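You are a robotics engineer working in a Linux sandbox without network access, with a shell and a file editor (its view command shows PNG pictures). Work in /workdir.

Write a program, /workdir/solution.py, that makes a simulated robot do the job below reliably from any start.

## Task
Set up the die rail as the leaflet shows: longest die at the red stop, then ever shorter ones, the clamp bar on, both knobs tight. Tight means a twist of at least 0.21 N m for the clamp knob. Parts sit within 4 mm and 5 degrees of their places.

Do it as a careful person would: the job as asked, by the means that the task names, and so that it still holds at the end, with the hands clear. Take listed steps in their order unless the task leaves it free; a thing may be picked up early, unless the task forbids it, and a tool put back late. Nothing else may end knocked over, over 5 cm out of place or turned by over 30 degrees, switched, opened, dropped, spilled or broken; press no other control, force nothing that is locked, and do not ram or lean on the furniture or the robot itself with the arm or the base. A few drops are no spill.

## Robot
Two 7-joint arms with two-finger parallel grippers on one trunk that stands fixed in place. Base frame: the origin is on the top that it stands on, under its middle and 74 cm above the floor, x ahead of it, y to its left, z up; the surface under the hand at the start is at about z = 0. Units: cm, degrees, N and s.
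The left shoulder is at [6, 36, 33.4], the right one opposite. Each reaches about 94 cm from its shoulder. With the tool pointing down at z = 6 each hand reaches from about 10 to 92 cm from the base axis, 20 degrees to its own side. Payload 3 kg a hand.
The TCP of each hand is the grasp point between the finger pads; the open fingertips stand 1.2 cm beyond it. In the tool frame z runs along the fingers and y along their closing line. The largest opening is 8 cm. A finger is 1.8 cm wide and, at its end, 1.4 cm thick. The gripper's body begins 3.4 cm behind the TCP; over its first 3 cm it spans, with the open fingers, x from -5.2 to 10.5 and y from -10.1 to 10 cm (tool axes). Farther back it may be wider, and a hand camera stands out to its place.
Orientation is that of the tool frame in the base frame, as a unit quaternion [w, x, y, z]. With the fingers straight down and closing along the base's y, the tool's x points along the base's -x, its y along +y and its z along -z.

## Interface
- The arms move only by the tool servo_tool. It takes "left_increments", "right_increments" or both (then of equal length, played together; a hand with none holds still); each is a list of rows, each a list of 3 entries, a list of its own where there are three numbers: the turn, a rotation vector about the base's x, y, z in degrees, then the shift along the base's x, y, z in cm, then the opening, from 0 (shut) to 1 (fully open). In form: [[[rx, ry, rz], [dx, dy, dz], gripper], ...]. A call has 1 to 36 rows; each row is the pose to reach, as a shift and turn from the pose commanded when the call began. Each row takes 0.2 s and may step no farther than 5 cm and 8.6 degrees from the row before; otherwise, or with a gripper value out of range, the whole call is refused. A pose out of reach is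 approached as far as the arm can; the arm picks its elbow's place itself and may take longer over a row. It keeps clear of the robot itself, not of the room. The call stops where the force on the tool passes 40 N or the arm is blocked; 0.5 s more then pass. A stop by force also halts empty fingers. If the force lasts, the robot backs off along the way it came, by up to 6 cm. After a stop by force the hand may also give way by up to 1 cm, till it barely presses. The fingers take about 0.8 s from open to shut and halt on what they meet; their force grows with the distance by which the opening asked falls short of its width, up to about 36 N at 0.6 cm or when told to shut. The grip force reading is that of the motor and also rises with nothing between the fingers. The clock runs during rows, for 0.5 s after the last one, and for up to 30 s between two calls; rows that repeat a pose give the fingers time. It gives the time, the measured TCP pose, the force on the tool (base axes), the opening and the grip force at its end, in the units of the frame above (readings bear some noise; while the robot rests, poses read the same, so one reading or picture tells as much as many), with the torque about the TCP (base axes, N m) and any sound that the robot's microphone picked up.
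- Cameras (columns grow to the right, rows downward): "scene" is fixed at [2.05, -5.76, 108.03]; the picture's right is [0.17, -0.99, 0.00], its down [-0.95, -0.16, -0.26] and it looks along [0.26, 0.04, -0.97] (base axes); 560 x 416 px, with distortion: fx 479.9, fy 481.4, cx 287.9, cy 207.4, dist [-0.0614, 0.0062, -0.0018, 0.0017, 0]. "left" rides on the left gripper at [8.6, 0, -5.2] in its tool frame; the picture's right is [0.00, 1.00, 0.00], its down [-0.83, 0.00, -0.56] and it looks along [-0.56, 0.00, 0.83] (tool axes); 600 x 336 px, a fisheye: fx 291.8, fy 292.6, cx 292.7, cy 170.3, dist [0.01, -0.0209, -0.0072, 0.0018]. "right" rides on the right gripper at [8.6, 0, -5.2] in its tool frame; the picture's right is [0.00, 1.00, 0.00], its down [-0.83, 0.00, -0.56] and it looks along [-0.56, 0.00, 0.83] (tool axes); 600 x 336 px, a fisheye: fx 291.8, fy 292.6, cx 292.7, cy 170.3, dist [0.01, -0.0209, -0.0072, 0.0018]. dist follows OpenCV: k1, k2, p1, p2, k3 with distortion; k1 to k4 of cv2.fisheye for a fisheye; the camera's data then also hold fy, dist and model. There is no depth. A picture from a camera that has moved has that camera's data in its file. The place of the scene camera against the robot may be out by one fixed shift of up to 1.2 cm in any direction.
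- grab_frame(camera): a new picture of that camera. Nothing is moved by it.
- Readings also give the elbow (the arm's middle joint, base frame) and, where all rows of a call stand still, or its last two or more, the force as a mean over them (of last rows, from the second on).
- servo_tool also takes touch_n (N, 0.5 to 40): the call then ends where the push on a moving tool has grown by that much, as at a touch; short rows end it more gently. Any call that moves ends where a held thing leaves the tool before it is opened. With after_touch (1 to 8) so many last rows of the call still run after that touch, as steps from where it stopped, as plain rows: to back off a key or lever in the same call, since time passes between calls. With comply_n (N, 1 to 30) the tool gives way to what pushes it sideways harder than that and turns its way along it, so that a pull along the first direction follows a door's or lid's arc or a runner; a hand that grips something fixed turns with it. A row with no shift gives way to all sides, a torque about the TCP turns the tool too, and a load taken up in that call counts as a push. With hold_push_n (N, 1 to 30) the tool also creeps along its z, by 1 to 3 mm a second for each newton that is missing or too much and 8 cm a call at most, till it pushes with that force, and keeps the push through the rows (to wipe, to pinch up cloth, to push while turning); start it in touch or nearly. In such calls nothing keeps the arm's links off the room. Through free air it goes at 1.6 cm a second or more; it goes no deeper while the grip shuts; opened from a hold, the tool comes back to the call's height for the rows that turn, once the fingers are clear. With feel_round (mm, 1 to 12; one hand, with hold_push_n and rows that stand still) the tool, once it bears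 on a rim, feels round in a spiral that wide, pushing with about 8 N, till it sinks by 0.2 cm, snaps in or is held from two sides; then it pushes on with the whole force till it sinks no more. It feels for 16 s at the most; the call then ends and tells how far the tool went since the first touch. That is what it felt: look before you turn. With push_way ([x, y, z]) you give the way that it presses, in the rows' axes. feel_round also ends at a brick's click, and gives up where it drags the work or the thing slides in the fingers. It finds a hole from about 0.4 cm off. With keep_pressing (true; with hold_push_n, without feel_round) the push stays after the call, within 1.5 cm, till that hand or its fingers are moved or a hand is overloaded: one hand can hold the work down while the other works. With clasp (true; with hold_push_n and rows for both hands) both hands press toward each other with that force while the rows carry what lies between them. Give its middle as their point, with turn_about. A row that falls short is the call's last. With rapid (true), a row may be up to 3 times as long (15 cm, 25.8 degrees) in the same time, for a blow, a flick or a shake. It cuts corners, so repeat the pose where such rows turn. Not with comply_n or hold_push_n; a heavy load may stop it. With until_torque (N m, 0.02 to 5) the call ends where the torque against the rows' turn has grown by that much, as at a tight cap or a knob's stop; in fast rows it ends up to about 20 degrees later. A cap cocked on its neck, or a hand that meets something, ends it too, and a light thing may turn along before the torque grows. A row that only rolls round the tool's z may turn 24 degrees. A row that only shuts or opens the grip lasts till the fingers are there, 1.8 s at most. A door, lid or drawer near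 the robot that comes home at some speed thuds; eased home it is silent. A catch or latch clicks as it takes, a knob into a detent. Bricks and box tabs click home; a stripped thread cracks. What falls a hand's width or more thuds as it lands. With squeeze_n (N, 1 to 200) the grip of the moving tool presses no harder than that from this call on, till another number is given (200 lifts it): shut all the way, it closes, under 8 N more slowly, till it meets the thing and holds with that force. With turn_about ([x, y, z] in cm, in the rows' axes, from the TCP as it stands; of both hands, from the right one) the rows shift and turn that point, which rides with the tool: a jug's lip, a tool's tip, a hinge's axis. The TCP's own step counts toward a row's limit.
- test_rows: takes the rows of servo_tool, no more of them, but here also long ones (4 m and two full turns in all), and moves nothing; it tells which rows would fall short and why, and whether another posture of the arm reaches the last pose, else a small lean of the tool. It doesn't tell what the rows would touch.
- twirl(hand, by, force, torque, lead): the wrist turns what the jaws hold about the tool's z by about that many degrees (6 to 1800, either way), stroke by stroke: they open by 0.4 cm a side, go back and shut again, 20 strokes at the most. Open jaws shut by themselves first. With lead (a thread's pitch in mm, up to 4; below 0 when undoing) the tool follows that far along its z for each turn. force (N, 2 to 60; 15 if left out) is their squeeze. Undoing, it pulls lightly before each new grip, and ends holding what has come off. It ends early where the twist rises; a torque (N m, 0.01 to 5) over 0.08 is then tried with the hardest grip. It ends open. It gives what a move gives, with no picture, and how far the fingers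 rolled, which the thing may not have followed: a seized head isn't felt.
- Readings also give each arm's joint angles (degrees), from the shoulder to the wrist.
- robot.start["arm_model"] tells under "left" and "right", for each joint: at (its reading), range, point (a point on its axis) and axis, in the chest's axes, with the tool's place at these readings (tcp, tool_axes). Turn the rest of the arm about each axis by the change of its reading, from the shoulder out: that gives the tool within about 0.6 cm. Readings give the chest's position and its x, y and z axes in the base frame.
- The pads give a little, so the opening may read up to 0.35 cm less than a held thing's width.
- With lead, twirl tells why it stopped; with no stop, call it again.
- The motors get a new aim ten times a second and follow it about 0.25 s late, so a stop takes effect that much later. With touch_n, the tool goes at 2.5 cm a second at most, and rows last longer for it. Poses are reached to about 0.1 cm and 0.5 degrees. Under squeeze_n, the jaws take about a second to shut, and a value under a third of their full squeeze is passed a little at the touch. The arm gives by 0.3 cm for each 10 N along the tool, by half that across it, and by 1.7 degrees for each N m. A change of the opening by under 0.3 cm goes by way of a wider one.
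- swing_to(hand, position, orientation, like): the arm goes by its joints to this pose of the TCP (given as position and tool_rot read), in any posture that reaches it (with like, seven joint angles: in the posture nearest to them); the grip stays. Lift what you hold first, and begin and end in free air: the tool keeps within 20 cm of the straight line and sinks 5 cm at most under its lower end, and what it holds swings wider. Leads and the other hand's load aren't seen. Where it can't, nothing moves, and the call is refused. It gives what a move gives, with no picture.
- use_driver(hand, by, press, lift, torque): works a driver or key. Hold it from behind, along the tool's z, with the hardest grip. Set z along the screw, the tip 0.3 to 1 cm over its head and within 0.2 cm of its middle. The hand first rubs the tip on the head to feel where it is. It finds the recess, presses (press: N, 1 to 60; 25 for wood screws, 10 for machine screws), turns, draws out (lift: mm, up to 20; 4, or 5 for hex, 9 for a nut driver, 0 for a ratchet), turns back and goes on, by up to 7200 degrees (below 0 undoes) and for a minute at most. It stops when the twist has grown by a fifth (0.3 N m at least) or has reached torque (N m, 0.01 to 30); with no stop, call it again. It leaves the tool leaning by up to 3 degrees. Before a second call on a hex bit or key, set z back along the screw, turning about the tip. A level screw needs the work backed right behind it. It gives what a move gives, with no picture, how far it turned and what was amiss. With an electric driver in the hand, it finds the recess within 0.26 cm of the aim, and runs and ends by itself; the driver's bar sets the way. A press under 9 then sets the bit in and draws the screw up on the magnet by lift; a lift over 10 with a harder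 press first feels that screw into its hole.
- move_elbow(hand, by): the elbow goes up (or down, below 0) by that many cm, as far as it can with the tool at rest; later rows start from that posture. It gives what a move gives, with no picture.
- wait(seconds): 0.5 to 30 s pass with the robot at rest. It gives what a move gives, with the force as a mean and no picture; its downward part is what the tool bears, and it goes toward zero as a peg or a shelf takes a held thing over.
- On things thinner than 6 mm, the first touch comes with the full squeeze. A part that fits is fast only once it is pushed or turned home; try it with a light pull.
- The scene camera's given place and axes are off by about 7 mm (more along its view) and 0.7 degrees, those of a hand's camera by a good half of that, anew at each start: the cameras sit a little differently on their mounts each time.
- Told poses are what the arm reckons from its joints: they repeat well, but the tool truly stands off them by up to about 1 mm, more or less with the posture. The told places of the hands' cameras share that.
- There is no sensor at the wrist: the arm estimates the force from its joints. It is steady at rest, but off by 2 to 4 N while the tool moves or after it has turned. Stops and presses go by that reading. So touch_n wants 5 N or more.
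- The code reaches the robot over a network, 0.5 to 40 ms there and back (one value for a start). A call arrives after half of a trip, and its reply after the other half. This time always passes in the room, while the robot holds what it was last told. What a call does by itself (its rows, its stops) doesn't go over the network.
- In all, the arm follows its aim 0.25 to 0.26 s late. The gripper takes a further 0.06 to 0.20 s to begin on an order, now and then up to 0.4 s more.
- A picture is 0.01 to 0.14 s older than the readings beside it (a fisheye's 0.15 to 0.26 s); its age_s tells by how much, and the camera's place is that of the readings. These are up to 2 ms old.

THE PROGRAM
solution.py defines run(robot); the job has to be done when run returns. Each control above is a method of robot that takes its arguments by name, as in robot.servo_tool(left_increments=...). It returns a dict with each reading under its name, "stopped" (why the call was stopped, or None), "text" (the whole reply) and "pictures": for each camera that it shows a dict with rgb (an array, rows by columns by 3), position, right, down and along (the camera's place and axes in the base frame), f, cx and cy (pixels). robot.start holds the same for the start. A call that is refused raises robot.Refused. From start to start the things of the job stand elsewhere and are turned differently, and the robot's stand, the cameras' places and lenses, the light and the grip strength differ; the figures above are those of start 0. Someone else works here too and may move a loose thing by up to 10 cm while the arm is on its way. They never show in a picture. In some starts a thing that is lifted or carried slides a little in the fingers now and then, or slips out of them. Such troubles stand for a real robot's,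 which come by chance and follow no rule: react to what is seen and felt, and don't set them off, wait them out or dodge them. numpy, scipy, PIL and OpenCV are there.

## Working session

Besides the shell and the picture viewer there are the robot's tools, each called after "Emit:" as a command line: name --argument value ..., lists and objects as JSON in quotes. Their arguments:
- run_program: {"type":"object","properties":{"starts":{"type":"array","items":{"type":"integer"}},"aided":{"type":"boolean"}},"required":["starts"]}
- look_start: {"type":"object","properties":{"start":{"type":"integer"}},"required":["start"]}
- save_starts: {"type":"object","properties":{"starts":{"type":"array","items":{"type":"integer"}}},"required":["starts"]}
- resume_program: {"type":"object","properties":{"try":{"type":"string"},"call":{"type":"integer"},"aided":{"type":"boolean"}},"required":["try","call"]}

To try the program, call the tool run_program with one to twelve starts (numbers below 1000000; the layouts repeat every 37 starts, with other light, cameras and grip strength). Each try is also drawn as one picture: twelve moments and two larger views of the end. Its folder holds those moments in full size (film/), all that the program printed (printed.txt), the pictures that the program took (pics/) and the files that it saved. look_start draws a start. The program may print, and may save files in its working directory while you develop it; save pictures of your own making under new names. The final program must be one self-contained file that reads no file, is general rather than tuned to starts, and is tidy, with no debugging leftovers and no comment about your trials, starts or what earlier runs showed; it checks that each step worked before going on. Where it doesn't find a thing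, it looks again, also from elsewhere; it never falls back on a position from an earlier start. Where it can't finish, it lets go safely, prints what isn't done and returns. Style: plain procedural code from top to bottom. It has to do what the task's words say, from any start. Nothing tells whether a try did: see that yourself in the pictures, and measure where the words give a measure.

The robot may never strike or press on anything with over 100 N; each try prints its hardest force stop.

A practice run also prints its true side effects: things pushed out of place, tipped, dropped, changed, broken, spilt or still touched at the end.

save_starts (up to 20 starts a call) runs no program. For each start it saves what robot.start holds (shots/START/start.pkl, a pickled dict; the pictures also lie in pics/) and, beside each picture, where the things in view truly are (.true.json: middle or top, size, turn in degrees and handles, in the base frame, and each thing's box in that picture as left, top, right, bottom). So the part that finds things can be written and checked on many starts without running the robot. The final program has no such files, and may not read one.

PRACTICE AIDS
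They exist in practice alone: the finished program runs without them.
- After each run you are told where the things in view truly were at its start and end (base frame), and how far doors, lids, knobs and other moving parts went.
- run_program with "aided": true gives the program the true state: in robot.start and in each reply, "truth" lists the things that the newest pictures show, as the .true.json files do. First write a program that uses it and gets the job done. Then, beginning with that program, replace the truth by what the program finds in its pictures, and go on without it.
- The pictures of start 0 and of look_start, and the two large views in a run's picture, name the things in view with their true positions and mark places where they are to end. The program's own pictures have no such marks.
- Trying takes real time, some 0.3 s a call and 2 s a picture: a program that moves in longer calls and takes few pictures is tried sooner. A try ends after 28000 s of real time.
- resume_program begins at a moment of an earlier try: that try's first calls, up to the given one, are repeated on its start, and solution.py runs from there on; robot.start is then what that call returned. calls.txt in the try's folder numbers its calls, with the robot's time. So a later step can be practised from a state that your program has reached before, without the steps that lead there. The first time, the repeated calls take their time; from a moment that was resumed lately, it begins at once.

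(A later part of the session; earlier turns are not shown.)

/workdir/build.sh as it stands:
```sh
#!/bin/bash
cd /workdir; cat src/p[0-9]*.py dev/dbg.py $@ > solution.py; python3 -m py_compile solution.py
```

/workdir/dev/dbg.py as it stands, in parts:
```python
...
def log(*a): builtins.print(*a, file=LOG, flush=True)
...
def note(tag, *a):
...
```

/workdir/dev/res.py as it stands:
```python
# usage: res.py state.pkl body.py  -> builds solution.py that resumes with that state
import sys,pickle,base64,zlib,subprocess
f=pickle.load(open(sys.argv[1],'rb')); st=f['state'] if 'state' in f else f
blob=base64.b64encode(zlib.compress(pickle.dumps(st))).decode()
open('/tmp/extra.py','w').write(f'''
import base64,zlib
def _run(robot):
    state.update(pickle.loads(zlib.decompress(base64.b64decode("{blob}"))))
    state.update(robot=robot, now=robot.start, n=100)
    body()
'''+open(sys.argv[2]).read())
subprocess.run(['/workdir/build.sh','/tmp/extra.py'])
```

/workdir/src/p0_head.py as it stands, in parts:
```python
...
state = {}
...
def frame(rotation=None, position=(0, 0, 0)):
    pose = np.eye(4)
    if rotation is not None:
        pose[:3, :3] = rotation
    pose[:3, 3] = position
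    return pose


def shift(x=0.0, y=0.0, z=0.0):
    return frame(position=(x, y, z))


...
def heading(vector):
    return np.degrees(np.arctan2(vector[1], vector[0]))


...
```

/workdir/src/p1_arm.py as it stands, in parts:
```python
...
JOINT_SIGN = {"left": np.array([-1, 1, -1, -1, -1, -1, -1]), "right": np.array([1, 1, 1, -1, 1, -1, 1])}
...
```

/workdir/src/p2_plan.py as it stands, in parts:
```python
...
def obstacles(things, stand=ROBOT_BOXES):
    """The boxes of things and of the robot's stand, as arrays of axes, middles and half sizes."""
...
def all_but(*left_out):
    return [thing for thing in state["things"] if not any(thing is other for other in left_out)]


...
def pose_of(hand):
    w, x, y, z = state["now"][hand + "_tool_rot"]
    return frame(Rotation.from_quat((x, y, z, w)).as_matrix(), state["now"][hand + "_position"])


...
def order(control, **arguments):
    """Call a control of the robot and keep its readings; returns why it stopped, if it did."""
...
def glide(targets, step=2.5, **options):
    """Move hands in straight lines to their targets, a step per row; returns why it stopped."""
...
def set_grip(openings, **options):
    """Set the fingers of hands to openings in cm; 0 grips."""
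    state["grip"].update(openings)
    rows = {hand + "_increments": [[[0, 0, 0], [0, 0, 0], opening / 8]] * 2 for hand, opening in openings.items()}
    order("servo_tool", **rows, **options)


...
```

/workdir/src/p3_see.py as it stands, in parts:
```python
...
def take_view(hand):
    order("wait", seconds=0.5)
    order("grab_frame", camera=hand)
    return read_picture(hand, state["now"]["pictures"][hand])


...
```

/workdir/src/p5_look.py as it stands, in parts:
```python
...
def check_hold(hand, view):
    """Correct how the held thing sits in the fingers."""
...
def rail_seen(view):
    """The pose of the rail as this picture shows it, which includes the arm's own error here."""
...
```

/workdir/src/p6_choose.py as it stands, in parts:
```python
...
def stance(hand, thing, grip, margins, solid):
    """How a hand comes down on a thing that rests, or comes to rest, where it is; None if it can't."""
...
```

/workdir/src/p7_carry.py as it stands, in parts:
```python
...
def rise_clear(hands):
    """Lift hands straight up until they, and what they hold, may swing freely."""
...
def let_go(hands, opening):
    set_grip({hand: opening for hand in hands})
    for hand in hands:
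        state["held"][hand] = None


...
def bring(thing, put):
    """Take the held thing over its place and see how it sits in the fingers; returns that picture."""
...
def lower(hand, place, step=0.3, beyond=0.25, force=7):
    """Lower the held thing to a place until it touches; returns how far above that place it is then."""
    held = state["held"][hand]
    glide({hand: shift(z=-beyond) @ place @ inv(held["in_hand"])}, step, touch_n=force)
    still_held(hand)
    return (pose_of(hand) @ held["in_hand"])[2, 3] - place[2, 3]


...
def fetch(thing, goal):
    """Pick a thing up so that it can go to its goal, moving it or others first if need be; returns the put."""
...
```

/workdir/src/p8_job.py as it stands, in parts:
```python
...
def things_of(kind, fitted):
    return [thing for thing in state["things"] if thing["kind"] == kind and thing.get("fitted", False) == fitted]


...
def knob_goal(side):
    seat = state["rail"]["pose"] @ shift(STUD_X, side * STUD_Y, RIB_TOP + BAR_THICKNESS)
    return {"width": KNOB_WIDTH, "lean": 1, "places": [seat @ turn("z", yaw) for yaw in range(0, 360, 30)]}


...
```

```bash
cd /workdir; cut -c1-420 runs/013_start21/log.txt | grep -v '^left_\|^right_\|^chest\|^time_s'
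```

```text
PLAN knob right w 3.0 open 5.6 at [ 0. -0.  2.] lean 0 0 costs 0.1 0.3 goal
   . servo_tool 447.1  r [42.31, 13.65, 13.03] F[1.5, -0.5, -0.7] M[0.04, -0.03, -0.15] w5.61 J[45, 27, 10, 113, -7, 40, -123] 
   . swing_to 447.8  r [42.31, 13.65, 13.03] F[1.4, -0.7, -0.5] M[0.05, -0.05, -0.16] w5.61 J[45, 27, 10, 113, -7, 40, -123] 
locate s101 knob moved [ 0.11 -0.14  0.  ] [ 0.   0.  -1.1] share 0.76 at [42.41 13.51  1.2 ] 0.2 | err [ 0.01 -0.09  0.  ] -60.0 0
   . servo_tool 450.1  r [42.36, 13.54, 8.58] F[1.9, -0.3, 0.4] M[0.08, 0.01, -0.11] w5.61 J[45, 32, 9, 113, -8, 36, -121] 
   . servo_tool 453.6 {'touch_n': 9} r [42.44, 13.48, 2.06] F[0.1, -1.5, 0.4] M[0.05, 0.02, 0.01] w5.61 J[46, 41, 8, 110, -10, 30, -120] 
   . servo_tool 454.9  r [42.44, 13.48, 2.06] F[0.0, -1.5, 0.4] M[0.02, 0.04, 0.02] w3.0 J[46, 41, 8, 110, -10, 30, -120] 
   . servo_tool 456.2  r [42.45, 13.48, 3.56] F[-1.0, -0.5, -0.4] M[-0.14, -0.13, -0.17] w3.0 J[46, 38, 7, 111, -9, 31, -121] 
   . servo_tool 457.7  r [42.41, 13.44, 13.04] F[-0.9, -2.8, 0.6] M[0.23, -0.13, -0.1] w3.0 J[44, 27, 10, 113, -7, 40, -122] 
   . swing_to 459.6  r [31.51, 16.55, 13.07] F[0.0, -1.3, -0.4] M[0.24, -0.01, -0.14] w3.0 J[52, 23, 12, 120, -8, 37, -171] 
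hold s102 knob moved [0.02 0.02 0.08] [-0.   0.2  0. ] share 0.59 at [31.52 16.53 12.12] 59.9 | err [ 0.02  0.03 -0.08] -1.0 0
rail s102 rail moved [-0.02 -0.08  0.  ] [0. 0. 0.] share 0.91 at [32.81 -0.07  2.8 ] -0.0
   . servo_tool 461.9  r [31.54, 16.37, 9.08] F[0.7, -0.7, 0.5] M[0.13, 0.06, -0.08] w3.0 J[52, 28, 11, 120, -10, 34, -170] 
hold s103 knob moved [-0.02  0.03  0.  ] [-0.  -0.1  0. ] share 0.61 at [31.53 16.32  8.14] 60.3 | err [ 0.03  0.02 -0.06] -1.0 0
rail s103 rail moved [-0.02 -0.05  0.  ] [0. 0. 0.] share 0.84 at [32.81 -0.05  2.8 ] -0.0
   . servo_tool 464.4  r [31.59, 16.55, 8.22] F[-1.0, 0.1, 1.2] M[-0.04, 0.08, 0.11] w3.0 J[53, 29, 11, 119, -10, 32, -169] 
   . servo_tool 466.7 {'touch_n': 6} r [31.59, 16.5, 7.72] F[0.7, -1.5, 0.1] M[0.0, -0.05, -0.18] w2.94 J[53, 30, 11, 119, -10, 32, -169] stopped in row 9 (right hand): TOUCH
ABOVE 0.7803908563273216
   . twirl 486.9 {'by': 360, 'force': 15, 'torque': 0.3, 'lead': 1.25} r [31.6, 16.48, 7.61] F[0.4, 0.3, -2.7] M[0.15, 0.14, 0.11] w4.54 J[71, 30, -7, 119, 7, 32, 0] None fingers rolled: 360.0 strokes: 3
fingers rolled: 360.0
strokes: 3
[{'name': 'clamp knob', 'centre': [31.6, 16.5, 6.6], 'size': [3.2, 3.2, 2.4], 'yaw': -8.0, 'tilt': 0, 'foot_top_z': [5.4, 7.8]}, {'name': 'clamp knob', 'centre': [47.8, -3.8, 1.2], 'size': [3.2, 3.2, 2.4], 'yaw': -131.0, 'tilt': 0, 'foot_top_z': [0.0, 2.4]}]
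   . twirl 552.8 {'by': 1800, 'force': 15, 'torque': 0.3, 'lead': 1.25} r [31.58, 16.49, 7.3] F[-2.7, 1.0, -7.5] M[0.18, 0.39, 0.33] w4.54 J[88, 32, -23, 119, 23, 32, 120] None fingers rolled: 1030.0 strokes: 7
fingers rolled: 1030.0
strokes: 7
[{'name': 'clamp knob', 'centre': [31.6, 16.5, 6.3], 'size': [3.2, 3.2, 2.4], 'yaw': 42.0, 'tilt': 0, 'foot_top_z': [5.1, 7.4]}, {'name': 'clamp knob', 'centre': [47.8, -3.8, 1.2], 'size': [3.2, 3.2, 2.4], 'yaw': -131.0, 'tilt': 0, 'foot_top_z': [0.0, 2.4]}]
   . twirl 624.7 {'by': 1800, 'force': 15, 'torque': 0.3, 'lead': 1.25} r [31.6, 16.49, 6.97] F[0.2, 1.2, -4.3] M[-0.14, 0.02, -0.19] w4.58 J[49, 31, 14, 120, -13, 30, -28] the twist at the wrist rose to the torque asked for fingers rolled: 763.0 strokes: 7 stopped: the twist at the wrist rose to the torque asked for
fingers rolled: 763.0
strokes: 7
stopped: the twist at the wrist rose to the torque asked for
[{'name': 'clamp knob', 'centre': [31.6, 16.5, 6.0], 'size': [3.2, 3.2, 2.4], 'yaw': -10.0, 'tilt': 0, 'foot_top_z': [4.8, 7.2]}, {'name': 'clamp knob', 'centre': [47.8, -3.8, 1.2], 'size': [3.2, 3.2, 2.4], 'yaw': -131.0, 'tilt': 0, 'foot_top_z': [0.0, 2.4]}]
   . servo_tool 626.9  r [31.6, 16.49, 6.96] F[0.4, 1.0, -4.3] M[-0.16, 0.09, -0.21] w3.97 J[49, 31, 14, 120, -13, 30, -28] 
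   . servo_tool 628.2  r [31.62, 16.51, 12.28] F[1.4, 0.8, -3.0] M[-0.1, -0.01, -0.19] w3.97 J[47, 24, 17, 121, -10, 35, -30] 
PLAN knob left w 3.0 open 5.6 at [-0.  0.  2.] lean 0 0 costs 0.1 0.3 goal
   . swing_to 632.8  r [42.59, -45.79, 61.64] F[-1.3, -0.2, -4.4] M[0.24, 0.22, 0.15] w3.97 J[-14, -28, -1, 105, 0, 100, -15] 
   . servo_tool 634.7  l [42.59, 45.81, 61.64] F[-2.9, -1.7, 6.3] M[-0.05, -0.13, -0.61] w5.61 J[-15, -28, 0, 105, 0, 100, -15] 
   . swing_to 637.1  l [47.53, -3.89, 13.0] F[-2.1, -2.0, 6.2] M[-0.05, -0.02, -0.61] w5.61 J[37, 22, 7, 122, -4, 37, 36] 
locate s109 knob moved [0.14 0.19 0.  ] [ 0.   0.  -0.3] share 0.84 at [47.74 -3.69  1.2 ] 48.5 | err [-0.06  0.11  0.  ] -131.0 0
   . servo_tool 639.3  l [47.77, -3.63, 8.56] F[-2.5, -2.5, 5.9] M[-0.06, -0.13, -0.52] w5.61 J[37, 27, 6, 121, -5, 32, 35] 
   . servo_tool 642.8 {'touch_n': 9} l [47.79, -3.72, 1.99] F[2.1, -0.6, 1.4] M[0.19, 0.1, -0.05] w5.61 J[39, 36, 4, 119, -7, 25, 37] 
   . servo_tool 644.1  l [47.79, -3.72, 2.04] F[1.8, -0.7, 1.9] M[0.2, 0.29, -0.04] w3.02 J[39, 36, 4, 119, -7, 25, 37] 
   . servo_tool 645.5  l [47.72, -3.73, 3.56] F[1.2, -0.3, 0.6] M[0.16, 0.08, -0.01] w3.02 J[38, 34, 5, 120, -7, 26, 37] 
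   . servo_tool 647.0  l [47.69, -3.7, 13.06] F[1.1, 0.1, 0.0] M[-0.04, 0.01, -0.08] w3.02 J[37, 22, 6, 122, -5, 36, 35] 
   . swing_to 650.5  l [31.48, -16.46, 13.08] F[2.7, 4.0, -9.9] M[-0.16, 0.1, 0.84] w3.02 J[52, 23, 12, 120, -8, 38, -81] 
hold s110 knob moved [0.03 0.01 0.11] [-0.  -0.4  0. ] share 0.51 at [ 31.57 -16.44  12.12] -89.8 | err [ 0.07  0.06 -0.08] 91.0 0
rail s110 rail moved [0.03 0.07 0.  ] [ 0.  0. -0.] share 0.74 at [32.86  0.08  2.8 ] -0.0
   . servo_tool 652.8  l [31.47, -16.48, 9.16] F[4.3, 4.2, -8.5] M[-0.1, 0.07, 0.7] w3.02 J[53, 28, 11, 120, -9, 33, -80] 
hold s111 knob moved [-0.02 -0.01  0.01] [ 0.  -0.1  0. ] share 0.6 at [ 31.56 -16.47   8.21] -90.3 | err [ 0.06  0.03 -0.09] 90.0 0
rail s111 rail moved [0.03 0.08 0.  ] [ 0.  0. -0.] share 0.71 at [32.86  0.09  2.8 ] -0.0
   . servo_tool 655.3  l [31.49, -16.43, 8.11] F[3.1, 3.1, -7.7] M[0.01, 0.01, 1.02] w3.02 J[54, 29, 10, 120, -10, 32, -79] 
   . servo_tool 657.2 {'touch_n': 6} l [31.58, -16.49, 7.67] F[0.6, -0.7, -0.2] M[-0.05, 0.09, -0.25] w2.96 J[53, 30, 10, 120, -11, 31, -79] stopped in row 7 (left hand): TOUCH 
ABOVE 0.707053663178562
   . twirl 680.9 {'by': 360, 'force': 15, 'torque': 0.3, 'lead': 1.25} l [31.59, -15.83, 7.77] F[0.3, 0.0, -0.4] M[-0.11, 0.08, -0.44] w0.0 J[54, 29, 9, 121, -8, 31, -41] the grip shut on nothing fingers rolled: 140.0 strokes: 2 stopped: the grip shut on nothing
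fingers rolled: 140.0
strokes: 2
stopped: the grip shut on nothing
[{'name': 'clamp knob', 'centre': [31.6, 16.5, 6.0], 'size': [3.2, 3.2, 2.4], 'yaw': -10.0, 'tilt': 0, 'foot_top_z': [4.8, 7.2]}, {'name': 'clamp knob', 'centre': [14.5, -11.4, 1.5], 'size': [3.2, 3.2, 2.4], 'yaw': -174.0, 'tilt': 90, 'foot_top_z': [-0.6, 3.6]}]
   . twirl 684.0 {'by': 1800, 'force': 15, 'torque': 0.3, 'lead': 1.25} l [31.59, -15.83, 7.77] F[0.4, -0.2, -0.4] M[-0.16, 0.13, -0.41] w0.0 J[54, 29, 9, 121, -8, 31, -41] the jaws are shut, and hold nothing fingers rolled: 0.0 strokes: 0 stopped: the jaws are shut, and hold nothing
fingers rolled: 0.0
strokes: 0
stopped: the jaws are shut, and hold nothing
[{'name': 'clamp knob', 'centre': [31.6, 16.5, 6.0], 'size': [3.2, 3.2, 2.4], 'yaw': -10.0, 'tilt': 0, 'foot_top_z': [4.8, 7.2]}, {'name': 'clamp knob', 'centre': [14.5, -11.4, 1.5], 'size': [3.2, 3.2, 2.4], 'yaw': -174.0, 'tilt': 90, 'foot_top_z': [-0.6, 3.6]}]
   . twirl 687.1 {'by': 1800, 'force': 15, 'torque': 0.3, 'lead': 1.25} l [31.59, -15.83, 7.77] F[0.3, 0.0, -0.4] M[-0.18, 0.13, -0.41] w0.0 J[54, 29, 9, 121, -8, 31, -41] the jaws are shut, and hold nothing fingers rolled: 0.0 strokes: 0 stopped: the jaws are shut, and hold nothing
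fingers rolled: 0.0
strokes: 0
stopped: the jaws are shut, and hold nothing
[{'name': 'clamp knob', 'centre': [31.6, 16.5, 6.0], 'size': [3.2, 3.2, 2.4], 'yaw': -10.0, 'tilt': 0, 'foot_top_z': [4.8, 7.2]}, {'name': 'clamp knob', 'centre': [14.5, -11.4, 1.5], 'size': [3.2, 3.2, 2.4], 'yaw': -174.0, 'tilt': 90, 'foot_top_z': [-0.6, 3.6]}]
   . twirl 690.2 {'by': 360, 'force': 15, 'torque': 0.3, 'lead': 1.25} l [31.59, -15.83, 7.77] F[0.4, -0.3, -0.4] M[-0.13, 0.14, -0.45] w0.0 J[54, 29, 9, 121, -8, 31, -41] the jaws are shut, and hold nothing fingers rolled: 0.0 strokes: 0 stopped: the jaws are shut, and hold nothing
fingers rolled: 0.0
strokes: 0
stopped: the jaws are shut, and hold nothing
[{'name': 'clamp knob', 'centre': [31.6, 16.5, 6.0], 'size': [3.2, 3.2, 2.4], 'yaw': -10.0, 'tilt': 0, 'foot_top_z': [4.8, 7.2]}, {'name': 'clamp knob', 'centre': [14.5, -11.4, 1.5], 'size': [3.2, 3.2, 2.4], 'yaw': -174.0, 'tilt': 90, 'foot_top_z': [-0.6, 3.6]}]
   . servo_tool 692.7  l [31.59, -15.83, 7.8] F[0.1, 0.2, -0.3] M[-0.24, 0.03, -0.43] w3.99 J[54, 29, 9, 121, -8, 31, -41] 
   . servo_tool 693.8  l [31.58, -15.86, 12.26] F[-0.9, -0.6, -0.5] M[-0.14, 0.03, -0.32] w3.99 J[53, 23, 11, 121, -7, 36, -42] 
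   . swing_to 697.6  l [42.54, 45.82, 61.66] F[-3.7, -3.3, 6.8] M[0.13, -0.14, -1.17] w3.99 J[-14, -28, -1, 105, 0, 100, -14] 
real 341 cpu 3 robot 697.6
```

View /workdir/runs/013_start21/film.png

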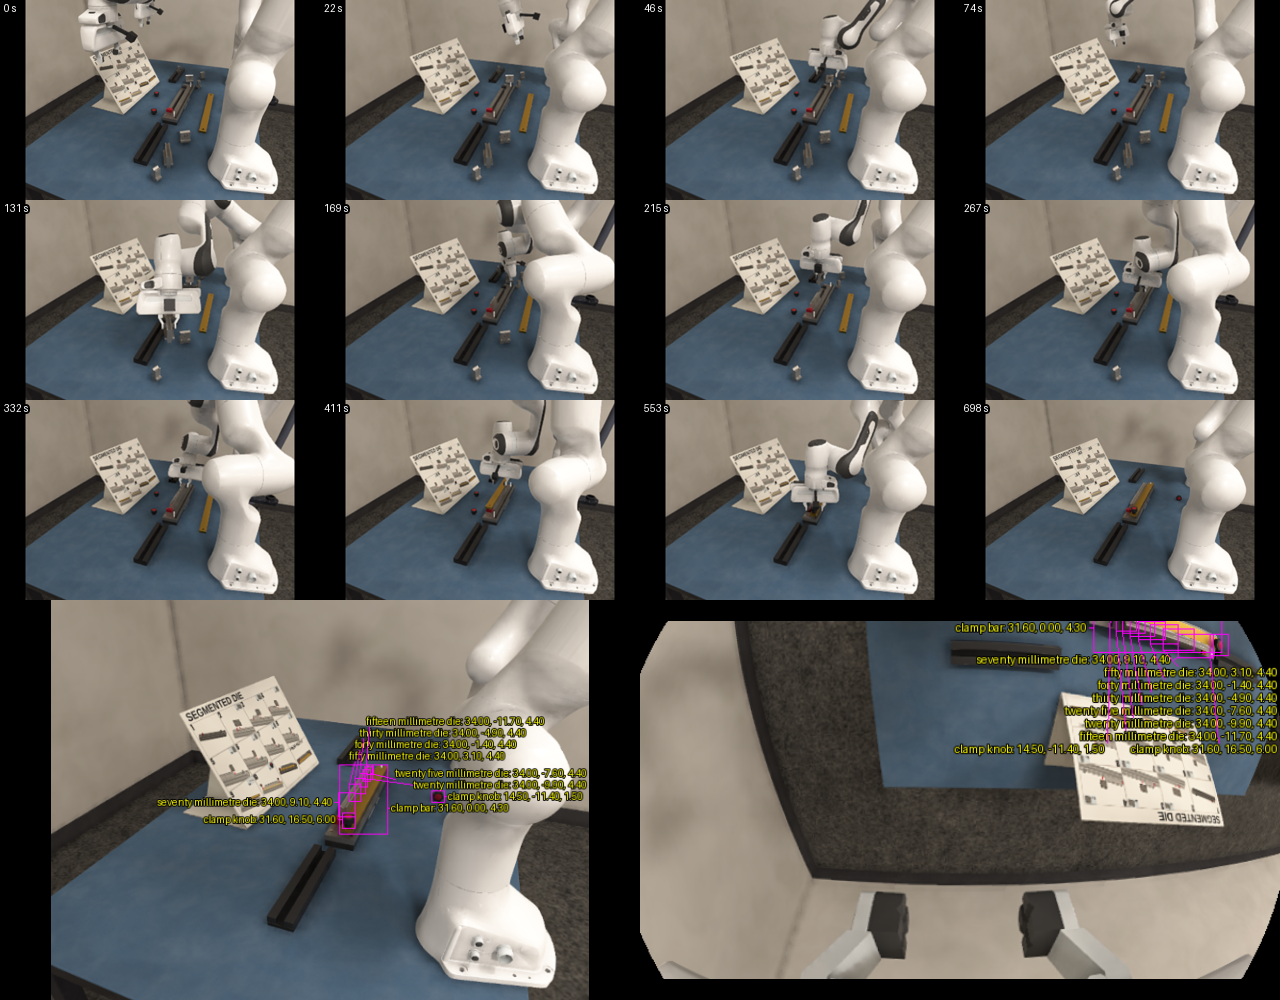

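```bash
cd /workdir; cat > dev/b2.py <<'E'
def roll(hand, angle, about, **options):
    n = int(np.ceil(abs(angle) / 8)); here = pose_of(hand)
    rows = [[[0, 0, -angle * i / n], [0, 0, 0], 0] for i in range(1, n + 1)]
    return order("servo_tool", **{hand + "_increments": rows}, turn_about=(about - here[:3, 3]).tolist(), **options)
def kt(): log('      T', [(t['centre'], t['yaw'], t['tilt']) for t in state['now'].get('truth') or [] if 'knob' in t['name']])
def body():
    for knob, side in zip(sorted(things_of("knob", False), key=lambda knob: -knob["pose"][1, 3]), (1, -1)):
        put = fetch(knob, knob_goal(side))
        hand = put["hand"]
        solid = obstacles(all_but(knob)); opts = []
        for place in knob_goal(side)["places"]:
            p = stance(hand, {**knob, "pose": place}, put["grip"], (1.0,), solid)
            if p: opts.append((p["posture"][6] * JOINT_SIGN[hand][6] + 5 * p["cost"], p)); log(p["posture"].round(), round(p["cost"], 1))
        put = min(opts, key=lambda o: o[0])[1]
        seat = inv(state["rail"]["pose"]) @ put["place"]
        rail = rail_seen(bring(knob, put))
        glide({hand: rail @ shift(z=2.2) @ seat @ inv(knob["in_hand"])})
        view = take_view(hand)
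        check_hold(hand, view)
        rail = rail_seen(view)
        glide({hand: rail @ shift(z=1.2) @ seat @ inv(knob["in_hand"])}, 0.4)
        note("above", lower(hand, rail @ seat, 0.1, 0, 6)); kt()
        for i in range(7):
            low = pose_of(hand)
            glide({hand: shift(z=0.35) @ low}, 0.1); kt()
            rose = pose_of(hand)[2, 3] - low[2, 3]; log('PULL', i, round(rose, 2))
            glide({hand: low}, 0.1)
            if rose < 0.15 and i > 1: break
            roll(hand, 40, (pose_of(hand) @ knob["in_hand"])[:3, 3], hold_push_n=6); kt()
        take_view(hand)
        let_go([hand], 4); kt()
        knob.update(pose=put["place"], fitted=True)
        rise_clear([hand])
        take_view(hand); kt()
E
python3 dev/res.py runs/012_start21/f053locate.pkl dev/b2.py
```

```text
(no output)
```

Emit:
resume_program --try "012_start21" --call 288 --aided true

```text
start 21: the program ran to its end; ended at 523 s after 63 calls; force stops 0; side effects: none; picture: runs/014_start21/film.png
truly, at the start (base frame, cm): seventy millimetre die middle [26.6, 40.0, 2.6], turned -67.0 degrees; fifty millimetre die middle [34.9, -27.9, 2.6], turned -151.0 degrees; forty millimetre die middle [23.5, 28.5, 2.6], turned 31.0 degrees; thirty millimetre die middle [28.2, -36.4, 2.6], turned 50.0 degrees; twenty five millimetre die middle [27.8, -21.9, 2.6], turned -61.0 degrees; twenty millimetre die middle [27.4, 49.0, 2.6], turned 59.0 degrees; fifteen millimetre die middle [45.0, -39.4, 3.6], turned -90.0 degrees; clamp bar middle [18.6, 2.3, 0.5], turned -88.0 degrees; clamp knob middle [42.4, 13.6, 1.2], turned -60.0 degrees; clamp knob middle [47.8, -3.8, 1.2], turned -131.0 degrees; die leaflet middle [63.9, -2.1, 13.3], turned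 -94.0 degrees; die holder middle [35.0, 33.5, 1.1], turned -90.0 degrees; die holder middle [45.0, -35.6, 1.1], turned -90.0 degrees
truly, at the end (base frame, cm): seventy millimetre die middle [34.0, 9.1, 4.4], turned 90.0 degrees; fifty millimetre die middle [34.0, 3.1, 4.4], turned 90.0 degrees; forty millimetre die middle [34.0, -1.4, 4.4], turned 90.0 degrees; thirty millimetre die middle [34.0, -4.9, 4.4], turned 90.0 degrees; twenty five millimetre die middle [34.0, -7.6, 4.4], turned -90.0 degrees; twenty millimetre die middle [34.0, -9.9, 4.4], turned -90.0 degrees; fifteen millimetre die middle [34.0, -11.7, 4.4], turned 90.0 degrees; clamp bar middle [31.6, 0.0, 4.3], turned -90.0 degrees; clamp knob middle [31.6, 16.5, 6.7], turned -57.0 degrees; clamp knob middle [31.6, -16.5, 6.7], turned -163.0 degrees; die holder middle [45.0, -35.6, 1.1], turned -90.0 degrees; die leaflet middle [63.9, -2.1, 13.3], turned -94.0 degrees
```

```bash
cd /workdir; cut -c1-260 runs/014_start21/log.txt | sed "s/'turn_about': \[[^]]*\], //" | grep -v 'swing_to\|^locate'
```

```text
PLAN knob right w 3.0 open 5.6 at [ 0. -0.  2.] lean 0 0 costs 0.1 0.3 goal
   . servo_tool 447.1  r [42.32, 13.66, 13.03] F[1.4, -0.5, -0.7] M[0.04, -0.05, -0.14] w5.61 J[45, 27, 10, 113, -7, 40, -123] 
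   . servo_tool 450.0  r [42.29, 13.49, 8.53] F[2.1, -0.2, 1.1] M[0.02, 0.07, -0.08] w5.61 J[45, 32, 9, 113, -8, 36, -121] 
   . servo_tool 453.4 {'touch_n': 9} r [42.4, 13.49, 2.13] F[0.1, -1.7, -0.5] M[0.04, 0.04, -0.05] w5.61 J[46, 40, 8, 110, -10, 30, -120] 
   . servo_tool 454.7  r [42.41, 13.49, 2.14] F[0.1, -1.5, -0.5] M[0.04, 0.04, -0.04] w3.02 J[46, 40, 8, 110, -10, 30, -120] 
   . servo_tool 456.0  r [42.41, 13.47, 3.55] F[-0.9, -1.4, -1.5] M[-0.03, -0.21, -0.28] w3.02 J[46, 38, 7, 111, -9, 31, -121] 
   . servo_tool 457.5  r [42.41, 13.49, 13.13] F[-0.4, -2.3, 0.1] M[0.25, -0.1, -0.12] w3.02 J[44, 27, 10, 113, -7, 40, -122] 
[  55.   23.    9.  120.   -6.   37. -112.] 0.7
[  55.   23.    9.  120.   -6.   37. -142.] 1.9
[  55.   23.    9.  120.   -6.   37. -172.] 0.3
[  30.   27.   34.  119.  -24.   40. -190.] 0.5
[  -5.   75.   83.  114.  -79.   78. -193.] 2.1
[ 55.  23.   9. 120.  -6.  37.  98.] 0.3
[ 55.  23.   9. 120.  -6.  37.  68.] 0.7
[ 55.  23.   9. 120.  -6.  37.  38.] 1.9
[ 55.  23.   9. 120.  -6.  37.   8.] 0.3
[ 55.  23.   9. 120.  -6.  37. -22.] 0.3
[ 55.  23.   9. 120.  -6.  37. -52.] 0.3
[ 55.  23.   9. 120.  -6.  37. -82.] 0.3
hold s102 knob moved [ 0.01 -0.01  0.07] [-0.   0.2  0. ] share 0.62 at [31.54 16.52 12.  ] 89.7 | err [-0.06  0.02 -0.1 ] 29.0 0
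rail s102 rail moved [-0.03 -0.06  0.  ] [0. 0. 0.] share 0.94 at [32.8  -0.05  2.8 ] -0.0
   . servo_tool 462.2  r [31.54, 16.46, 9.28] F[0.0, 0.1, -0.6] M[-0.06, 0.07, 0.03] w3.0 J[31, 32, 33, 118, -29, 37, -187] 
hold s103 knob moved [0.01 0.01 0.04] [-0.  -0.2  0. ] share 0.65 at [31.52 16.44  8.22] 90.2 | err [ 0.02  0.04 -0.08] 29.0 0
rail s103 rail moved [-0.04 -0.05  0.  ] [0. 0. 0.] share 0.85 at [32.79 -0.04  2.8 ] -0.0
   . servo_tool 464.7  r [31.53, 16.5, 8.25] F[-1.2, 0.4, 0.5] M[0.06, 0.16, 0.13] w3.0 J[32, 34, 32, 118, -30, 36, -186] 
   . servo_tool 466.5 {'touch_n': 6} r [31.59, 16.44, 7.74] F[0.7, -1.9, -0.1] M[0.05, -0.23, -0.13] w2.94 J[32, 34, 31, 118, -30, 36, -186] stopped in row 6 (right hand): TOUCH
ABOVE 0.6876059701919974
      T [([31.6, 16.5, 6.7], 23.0, 0), ([47.8, -3.8, 1.2], -131.0, 0)]
   . servo_tool 468.0  r [31.58, 16.44, 7.74] F[4.3, 4.4, -10.1] M[-0.09, -0.36, -0.15] w2.94 J[32, 34, 31, 118, -30, 35, -185] 
      T [([31.6, 16.5, 6.7], 23.0, 0), ([47.8, -3.8, 1.2], -131.0, 0)]
PULL 0 0.0
   . servo_tool 468.9  r [31.59, 16.44, 7.74] F[3.8, 4.7, -10.8] M[0.09, -0.49, -0.16] w2.94 J[32, 34, 32, 118, -30, 36, -186] 
   . servo_tool 470.4 {'hold_push_n': 6} r [31.56, 16.45, 7.72] F[0.7, -4.7, 9.2] M[-0.24, -0.24, -0.18] w2.94 J[38, 32, 25, 119, -24, 34, -151] 
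      T [([31.6, 16.5, 6.7], -17.0, 0), ([47.8, -3.8, 1.2], -131.0, 0)]
   . servo_tool 472.0  r [31.56, 16.45, 7.73] F[1.5, -1.9, 2.9] M[-0.24, -0.32, -0.2] w2.94 J[38, 32, 25, 119, -24, 34, -151] 
      T [([31.6, 16.5, 6.7], -17.0, 0), ([47.8, -3.8, 1.2], -131.0, 0)]
PULL 1 0.01
   . servo_tool 472.9  r [31.56, 16.45, 7.73] F[1.6, -2.0, 2.9] M[-0.23, -0.31, -0.19] w2.94 J[38, 32, 25, 119, -24, 34, -151] 
   . servo_tool 474.4 {'hold_push_n': 6} r [31.55, 16.47, 7.71] F[0.1, -4.2, 6.1] M[-0.13, -0.13, -0.3] w2.94 J[45, 31, 18, 119, -17, 33, -115] 
      T [([31.6, 16.5, 6.7], -57.0, 0), ([47.8, -3.8, 1.2], -131.0, 0)]
   . servo_tool 475.9  r [31.55, 16.46, 7.71] F[1.3, -0.8, -0.5] M[-0.07, -0.21, -0.29] w2.94 J[45, 31, 18, 119, -17, 33, -115] 
      T [([31.6, 16.5, 6.7], -57.0, 0), ([47.8, -3.8, 1.2], -131.0, 0)]
PULL 2 0.0
   . servo_tool 476.9  r [31.55, 16.46, 7.71] F[1.4, -1.0, -0.9] M[-0.09, -0.22, -0.29] w2.94 J[45, 31, 18, 119, -17, 33, -115] 
   . servo_tool 479.1  r [31.57, 16.4, 7.72] F[1.5, -1.1, -1.4] M[-0.14, -0.09, -0.14] w4.03 J[45, 31, 18, 119, -17, 32, -115] 
      T [([31.6, 16.5, 6.7], -57.0, 0), ([47.8, -3.8, 1.2], -131.0, 0)]
   . servo_tool 480.2  r [31.49, 16.4, 12.19] F[0.7, -1.3, -1.7] M[0.09, -0.24, -0.44] w4.03 J[43, 25, 21, 120, -14, 37, -117] 
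      T [([31.6, 16.5, 6.7], -57.0, 0), ([47.8, -3.8, 1.2], -131.0, 0)]
PLAN knob left w 3.0 open 5.6 at [-0.  0.  2.] lean 0 0 costs 0.1 0.3 goal
   . servo_tool 486.7  l [42.61, 45.81, 61.63] F[-3.1, -1.8, 7.9] M[0.04, -0.14, -0.73] w5.61 J[-15, -28, 0, 105, 0, 100, -15] 
   . servo_tool 491.3  l [47.73, -3.67, 8.57] F[-1.8, -2.0, 5.3] M[-0.02, -0.13, -0.65] w5.61 J[37, 27, 6, 121, -5, 32, 36] 
   . servo_tool 494.9 {'touch_n': 9} l [47.69, -3.69, 2.03] F[-1.1, 0.2, 0.0] M[-0.1, -0.05, 0.08] w5.61 J[38, 36, 5, 120, -7, 24, 37] 
   . servo_tool 496.0  l [47.69, -3.68, 2.02] F[-0.8, 0.5, 0.1] M[-0.14, -0.11, 0.11] w3.02 J[38, 36, 5, 120, -7, 24, 37] 
   . servo_tool 497.3  l [47.68, -3.7, 3.51] F[0.2, 0.5, -1.0] M[-0.05, 0.0, -0.05] w3.02 J[38, 34, 5, 120, -6, 26, 37] 
   . servo_tool 498.8  l [47.73, -3.67, 13.05] F[-0.5, 0.6, 0.5] M[0.0, -0.02, -0.08] w3.02 J[36, 22, 7, 122, -4, 36, 35] 
[ 55.  23.   9. 120.  -6.  37.   8.] 0.3
[ 55.  23.   9. 120.  -6.  37.  38.] 1.2
[ 55.  23.   9. 120.  -6.  37.  68.] 0.7
[ 55.  23.   9. 120.  -6.  37.  98.] 0.3
[  -5.   76.   83.  114.  -79.   78. -193.] 2.1
[  30.   27.   34.  119.  -24.   40. -190.] 0.5
[  55.   23.    9.  120.   -6.   37. -172.] 0.3
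[  55.   23.    9.  120.   -6.   37. -142.] 1.2
[  55.   23.    9.  120.   -6.   37. -112.] 0.7
[ 55.  23.   9. 120.  -6.  37. -82.] 0.3
[ 55.  23.   9. 120.  -6.  37. -52.] 0.3
[ 55.  23.   9. 120.  -6.  37. -22.] 0.3
hold s107 knob moved [0.02 0.04 0.08] [ 0.  -0.2  0. ] share 0.55 at [ 31.51 -16.43  12.16] 89.7 | err [-0.09  0.07 -0.04] -90.0 0
rail s107 rail moved [0.03 0.1  0.  ] [0. 0. 0.] share 0.88 at [32.86  0.11  2.8 ] -0.0
   . servo_tool 503.4  l [31.58, -16.45, 9.09] F[-2.5, -2.1, 3.2] M[0.24, -0.1, -0.26] w3.02 J[57, 28, 7, 120, -6, 32, 98] 
hold s108 knob moved [0.01 0.01 0.04] [ 0.  -0.1 -0. ] share 0.57 at [ 31.57 -16.4    8.17] 90.3 | err [-0.03  0.1  -0.13] -90.0 0
rail s108 rail moved [0.  0.1 0. ] [0. 0. 0.] share 0.85 at [32.84  0.11  2.8 ] -0.0
   . servo_tool 505.9  l [31.58, -16.44, 8.15] F[-2.1, -2.6, 3.7] M[0.1, -0.21, -0.33] w3.02 J[57, 29, 7, 120, -6, 31, 99] 
   . servo_tool 507.9 {'touch_n': 6} l [31.57, -16.49, 7.61] F[-0.2, 0.3, 0.6] M[-0.04, 0.06, -0.02] w3.0 J[57, 30, 7, 120, -7, 31, 98] stopped in row 7 (left hand): TOUCH 
ABOVE 0.6723489111759173
      T [([31.6, 16.5, 6.7], -57.0, 0), ([31.6, -16.5, 6.7], -89.0, 0)]
   . servo_tool 509.4  l [31.52, -16.43, 8.0] F[0.1, 0.1, 0.1] M[0.09, 0.16, 0.1] w3.0 J[57, 29, 7, 120, -7, 31, 98] 
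      T [([31.6, 16.5, 6.7], -57.0, 0), ([31.6, -16.4, 7.1], -89.0, 0)]
PULL 0 0.39
   . servo_tool 510.9  l [31.58, -16.53, 7.6] F[-0.5, 0.7, 2.0] M[0.17, 0.03, 0.06] w3.0 J[57, 30, 7, 120, -7, 31, 98] 
   . servo_tool 512.4 {'hold_push_n': 6} l [31.57, -16.46, 7.57] F[-1.4, 6.3, 4.0] M[0.13, 0.18, 0.27] w2.94 J[48, 30, 15, 119, -13, 32, 62] 
      T [([31.6, 16.5, 6.7], -57.0, 0), ([31.6, -16.5, 6.7], -125.0, 0)]
   . servo_tool 514.0  l [31.57, -16.46, 7.58] F[1.5, -0.4, -6.7] M[0.13, 0.11, 0.24] w2.94 J[48, 30, 15, 119, -13, 32, 62] 
      T [([31.6, 16.5, 6.7], -57.0, 0), ([31.6, -16.5, 6.7], -125.0, 0)]
PULL 1 0.01
   . servo_tool 514.9  l [31.57, -16.46, 7.58] F[1.4, 0.0, -7.0] M[0.11, 0.1, 0.23] w2.94 J[48, 30, 15, 119, -13, 32, 62] 
   . servo_tool 516.4 {'hold_push_n': 6} l [31.57, -16.45, 7.55] F[1.8, 9.3, 3.7] M[-0.12, 0.21, 0.73] w2.94 J[41, 32, 22, 119, -21, 33, 28] 
      T [([31.6, 16.5, 6.7], -57.0, 0), ([31.6, -16.5, 6.7], -164.0, 0)]
   . servo_tool 517.9  l [31.57, -16.45, 7.55] F[3.3, 4.6, -5.9] M[-0.28, 0.24, 0.67] w2.94 J[41, 32, 22, 119, -21, 33, 28] 
      T [([31.6, 16.5, 6.7], -57.0, 0), ([31.6, -16.5, 6.7], -164.0, 0)]
PULL 2 0.0
   . servo_tool 518.9  l [31.57, -16.45, 7.55] F[4.1, 4.5, -5.7] M[-0.12, 0.2, 0.63] w2.92 J[41, 32, 22, 119, -21, 33, 28] 
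   . servo_tool 521.1  l [31.46, -16.47, 7.41] F[2.3, 3.0, -7.9] M[-0.12, 0.14, 0.64] w4.01 J[42, 32, 22, 119, -21, 33, 28] 
      T [([31.6, 16.5, 6.7], -57.0, 0), ([31.6, -16.5, 6.7], -163.0, 0)]
   . servo_tool 522.2  l [31.5, -16.49, 12.25] F[2.5, 3.3, -7.4] M[-0.11, 0.04, 0.85] w4.01 J[39, 26, 25, 120, -17, 38, 26] 
      T [([31.6, 16.5, 6.7], -57.0, 0), ([31.6, -16.5, 6.7], -163.0, 0)]
real 116 cpu 2 robot 523.2
```

```bash
cd /workdir; cat > dev/b3.py <<'E'
def roll(hand, angle, about, step=8, **options):
    n = int(np.ceil(abs(angle) / step)); here = pose_of(hand)
    rows = [[[0, 0, -angle * i / n], [0, 0, 0], 0] for i in range(1, n + 1)]
    return order("servo_tool", **{hand + "_increments": rows}, turn_about=(about - here[:3, 3]).tolist(), **options)
def kt(hand): log('      T', [(t['centre'], t['yaw'], t['tilt']) for t in state['now'].get('truth') or [] if 'knob' in t['name']], 'toolyaw', round(heading(pose_of(hand)[:, 0]), 1))
def body():
    for knob, side in zip(sorted(things_of("knob", False), key=lambda knob: -knob["pose"][1, 3]), (1, -1)):
        put = fetch(knob, knob_goal(side))
        hand = put["hand"]
        solid = obstacles(all_but(knob)); opts = []
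        for place in knob_goal(side)["places"]:
            p = stance(hand, {**knob, "pose": place}, put["grip"], (1.0,), solid)
            if p: opts.append((p["posture"][6] * JOINT_SIGN[hand][6] + 50 * p["cost"], p))
        put = min(opts, key=lambda o: o[0])[1]
        seat = inv(state["rail"]["pose"]) @ put["place"]
        rail = rail_seen(bring(knob, put))
        glide({hand: rail @ shift(z=2.2) @ seat @ inv(knob["in_hand"])})
        view = take_view(hand)
        check_hold(hand, view)
        rail = rail_seen(view)
        glide({hand: rail @ shift(z=1.2) @ seat @ inv(knob["in_hand"])}, 0.4)
        note("above", lower(hand, rail @ seat, 0.1, 0, 6)); kt(hand)
        axis = (pose_of(hand) @ knob["in_hand"])[:3, 3]
        roll(hand, 240, axis, hold_push_n=6); kt(hand)
        low = pose_of(hand)
        glide({hand: shift(z=0.8) @ low}, 0.1, touch_n=16); log('PULL', round(pose_of(hand)[2, 3] - low[2, 3], 2))
        let_go([hand], 4.2)
        glide({hand: frame(pose_of(hand)[:3, :3], (*axis[:2], 7.4))}, 0.2)
        for i in range(5):
            stopped = order("twirl", hand=hand, by=1800, force=15, torque=0.3, lead=1.25); kt(hand)
            if stopped: break
        take_view(hand)
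        def probe():
            set_grip({hand: 0}); kt(hand)
            for k in range(7):
                roll(hand, 1.0 if k else -1, axis); kt(hand)
            set_grip({hand: 4.2}); kt(hand)
        if side == 1:
            order("twirl", hand=hand, by=60, force=15, torque=0.3, lead=1.25); kt(hand)
            for tq in (0.4, 0.5, 0.7, 1.0, 1.5):
                order("twirl", hand=hand, by=120, force=15, torque=tq, lead=1.25); kt(hand)
        else:
            set_grip({hand: 0}); kt(hand)
            for k in range(16):
                roll(hand, 1.5, axis); kt(hand)
            set_grip({hand: 4.2}); kt(hand)
        knob.update(pose=put["place"], fitted=True)
        set_grip({hand: 4.2})
        rise_clear([hand])
        take_view(hand); kt(hand)
E
python3 dev/res.py runs/012_start21/f053locate.pkl dev/b3.py
```

```text
(no output)
```

Emit:
resume_program --try "012_start21" --call 288 --aided true

```text
start 21: the program ran to its end; ended at 743 s after 49 calls; force stops 0; side effects: ds knob is still touched; picture: runs/015_start21/film.png
truly, at the start (base frame, cm): seventy millimetre die middle [26.6, 40.0, 2.6], turned -67.0 degrees; fifty millimetre die middle [34.9, -27.9, 2.6], turned -151.0 degrees; forty millimetre die middle [23.5, 28.5, 2.6], turned 31.0 degrees; thirty millimetre die middle [28.2, -36.4, 2.6], turned 50.0 degrees; twenty five millimetre die middle [27.8, -21.9, 2.6], turned -61.0 degrees; twenty millimetre die middle [27.4, 49.0, 2.6], turned 59.0 degrees; fifteen millimetre die middle [45.0, -39.4, 3.6], turned -90.0 degrees; clamp bar middle [18.6, 2.3, 0.5], turned -88.0 degrees; clamp knob middle [42.4, 13.6, 1.2], turned -60.0 degrees; clamp knob middle [47.8, -3.8, 1.2], turned -131.0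 degrees; die leaflet middle [63.9, -2.1, 13.3], turned -94.0 degrees; die holder middle [35.0, 33.5, 1.1], turned -90.0 degrees; die holder middle [45.0, -35.6, 1.1], turned -90.0 degrees
truly, at the end (base frame, cm): seventy millimetre die middle [34.0, 9.1, 4.4], turned 90.0 degrees; fifty millimetre die middle [34.0, 3.1, 4.4], turned 90.0 degrees; forty millimetre die middle [34.0, -1.4, 4.4], turned 90.0 degrees; thirty millimetre die middle [34.0, -4.9, 4.4], turned 90.0 degrees; twenty five millimetre die middle [34.0, -7.6, 4.4], turned -90.0 degrees; twenty millimetre die middle [34.0, -9.9, 4.4], turned -90.0 degrees; fifteen millimetre die middle [34.0, -11.7, 4.4], turned 90.0 degrees; clamp bar middle [31.6, 0.0, 4.3], turned -90.0 degrees; clamp knob middle [31.6, 16.5, 6.0], turned 21.0 degrees; clamp knob middle [31.5, -16.5, 12.2], turned -89.0 degrees; die holder middle [45.0, -35.6, 1.1], turned -90.0 degrees; die leaflet middle [63.9, -2.1, 13.3], turned -94.0 degrees
Traceback (most recent call last):
  File "solution.py", line 1627, in run
    try: _run(robot)
         ~~~~^^^^^^^
  File "solution.py", line 1635, in _run
    body()
    ~~~~^^
  File "solution.py", line 1651, in body
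    rail = rail_seen(bring(knob, put))
                     ~~~~~^^^^^^^^^^^
  File "solution.py", line 1385, in bring
    check_hold(hand, view)
    ~~~~~~~~~~^^^^^^^^^^^^
  File "solution.py", line 1145, in check_hold
    raise Setback(f"the {name(thing)} has turned in the fingers")
<run_path>.Setback: the knob has turned in the fingers
```

```bash
cd /workdir; cut -c1-330 runs/015_start21/log.txt | sed "s/'turn_about': \[[^]]*\],\? \?//; s/J\[[^]]*\]//; s/'force': 15, //; s/, 'lead': 1.25//; s/(\[47.8, -3.8, 1.2\], -131.0, 0)//" | grep -v 'swing_to\|^locate\|^hold\|^rail' | awk '/ABOVE/{p=1} /PLAN/{p=0} p' | awk '/^      T/{printf "%s\n",$0; next}{printf "%s",$0}'
```

```text
ABOVE 0.6608526701383486      T [([31.6, 16.5, 6.7], 23.0, 0), ] toolyaw 89.7
   . servo_tool 473.4 {'hold_push_n': 6} r [31.62, 16.51, 7.5] F[0.0, -2.2, 5.6] M[-0.13, 0.2, 0.02] w2.92        T [([31.6, 16.5, 6.7], 143.0, 0), ] toolyaw -150.0
   . servo_tool 475.9 {'touch_n': 16} r [31.62, 16.51, 7.5] F[5.2, 5.6, -10.3] M[0.04, -0.05, -0.03] w2.92  PULL 0.0   . servo_tool 477.4  r [31.62, 16.51, 7.5] F[-0.1, -0.4, -0.8] M[-0.01, -0.07, 0.0] w4.22     . servo_tool 478.3  r [31.44, 16.34, 7.78] F[-0.2, -0.4, -0.8] M[0.01, -0.11, 0.01] w4.22     . twirl 543.1 {'by': 1800, 'torque': 0.3} r [31.57, 16.56, 7.59] F[-2.6, 0.1, -3.2] M[0.41, 0.17, 0.28] w4.54  None fingers rolled: 1000.0 strokes: 7      T [([31.6, 16.5, 6.3], -138.0, 0), ] toolyaw 109.5
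   . twirl 606.8 {'by': 1800, 'torque': 0.3} r [31.59, 16.5, 7.25] F[-2.8, 0.8, -4.6] M[0.22, 0.13, 0.23] w4.54  None fingers rolled: 900.0 strokes: 6      T [([31.6, 16.5, 6.0], 41.0, 0), ] toolyaw 108.5
   . twirl 627.8 {'by': 1800, 'torque': 0.3} r [31.59, 16.53, 7.23] F[1.7, -0.9, 1.1] M[-0.05, -0.15, -0.2] w4.54  the twist at the wrist rose to the torque asked for fingers rolled: 2.0 strokes: 2 stopped: the twist at the wrist rose to the torque asked for      T [([31.6, 16.5, 6.0], 30.0, 0), ] toolyaw -82.5
   . twirl 641.2 {'by': 60, 'torque': 0.3} r [31.61, 16.56, 7.21] F[0.6, -2.2, 2.1] M[0.03, -0.36, -0.14] w4.54  the twist at the wrist rose to the torque asked for fingers rolled: 1.0 strokes: 2 stopped: the twist at the wrist rose to the torque asked for      T [([31.6, 16.5, 6.0], 29.0, 0), ] toolyaw -84.4
   . twirl 650.9 {'by': 120, 'torque': 0.4} r [31.73, 16.32, 7.31] F[-1.0, 0.3, -2.9] M[0.09, 0.08, 0.19] w4.54  None fingers rolled: 120.0 strokes: 2      T [([31.6, 16.5, 6.0], 27.0, 0), ] toolyaw 155.9
   . twirl 668.4 {'by': 120, 'torque': 0.5} r [31.5, 16.52, 7.37] F[-1.7, 0.4, -4.5] M[0.22, 0.04, 0.19] w4.83  None fingers rolled: 120.0 strokes: 2      T [([31.6, 16.5, 6.0], 24.0, 0), ] toolyaw 156.0
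   . twirl 685.6 {'by': 120, 'torque': 0.7} r [31.64, 16.48, 7.42] F[-0.7, 0.4, -2.7] M[0.27, 0.16, 0.18] w4.83  None fingers rolled: 120.0 strokes: 2      T [([31.6, 16.5, 6.0], 23.0, 0), ] toolyaw 156.3
   . twirl 702.0 {'by': 120, 'torque': 1.0} r [31.46, 16.53, 7.54] F[-1.2, 2.2, -3.3] M[0.06, -0.07, 0.19] w4.85  None fingers rolled: 120.0 strokes: 2      T [([31.6, 16.5, 6.0], 22.0, 0), ] toolyaw 156.5
   . twirl 718.6 {'by': 120, 'torque': 1.5} r [31.53, 16.67, 7.61] F[-0.3, -0.3, -2.3] M[0.26, 0.1, 0.29] w4.83  None fingers rolled: 120.0 strokes: 2      T [([31.6, 16.5, 6.0], 21.0, 0), ] toolyaw 156.2
   . servo_tool 719.8  r [31.53, 16.67, 7.61] F[-0.4, -0.3, -2.3] M[0.25, 0.05, 0.26] w4.24     . servo_tool 720.9  r [31.56, 16.57, 12.25] F[-1.0, 0.1, -3.8] M[0.19, -0.01, 0.05] w4.24        T [([31.6, 16.5, 6.0], 21.0, 0), ] toolyaw 156.2
```

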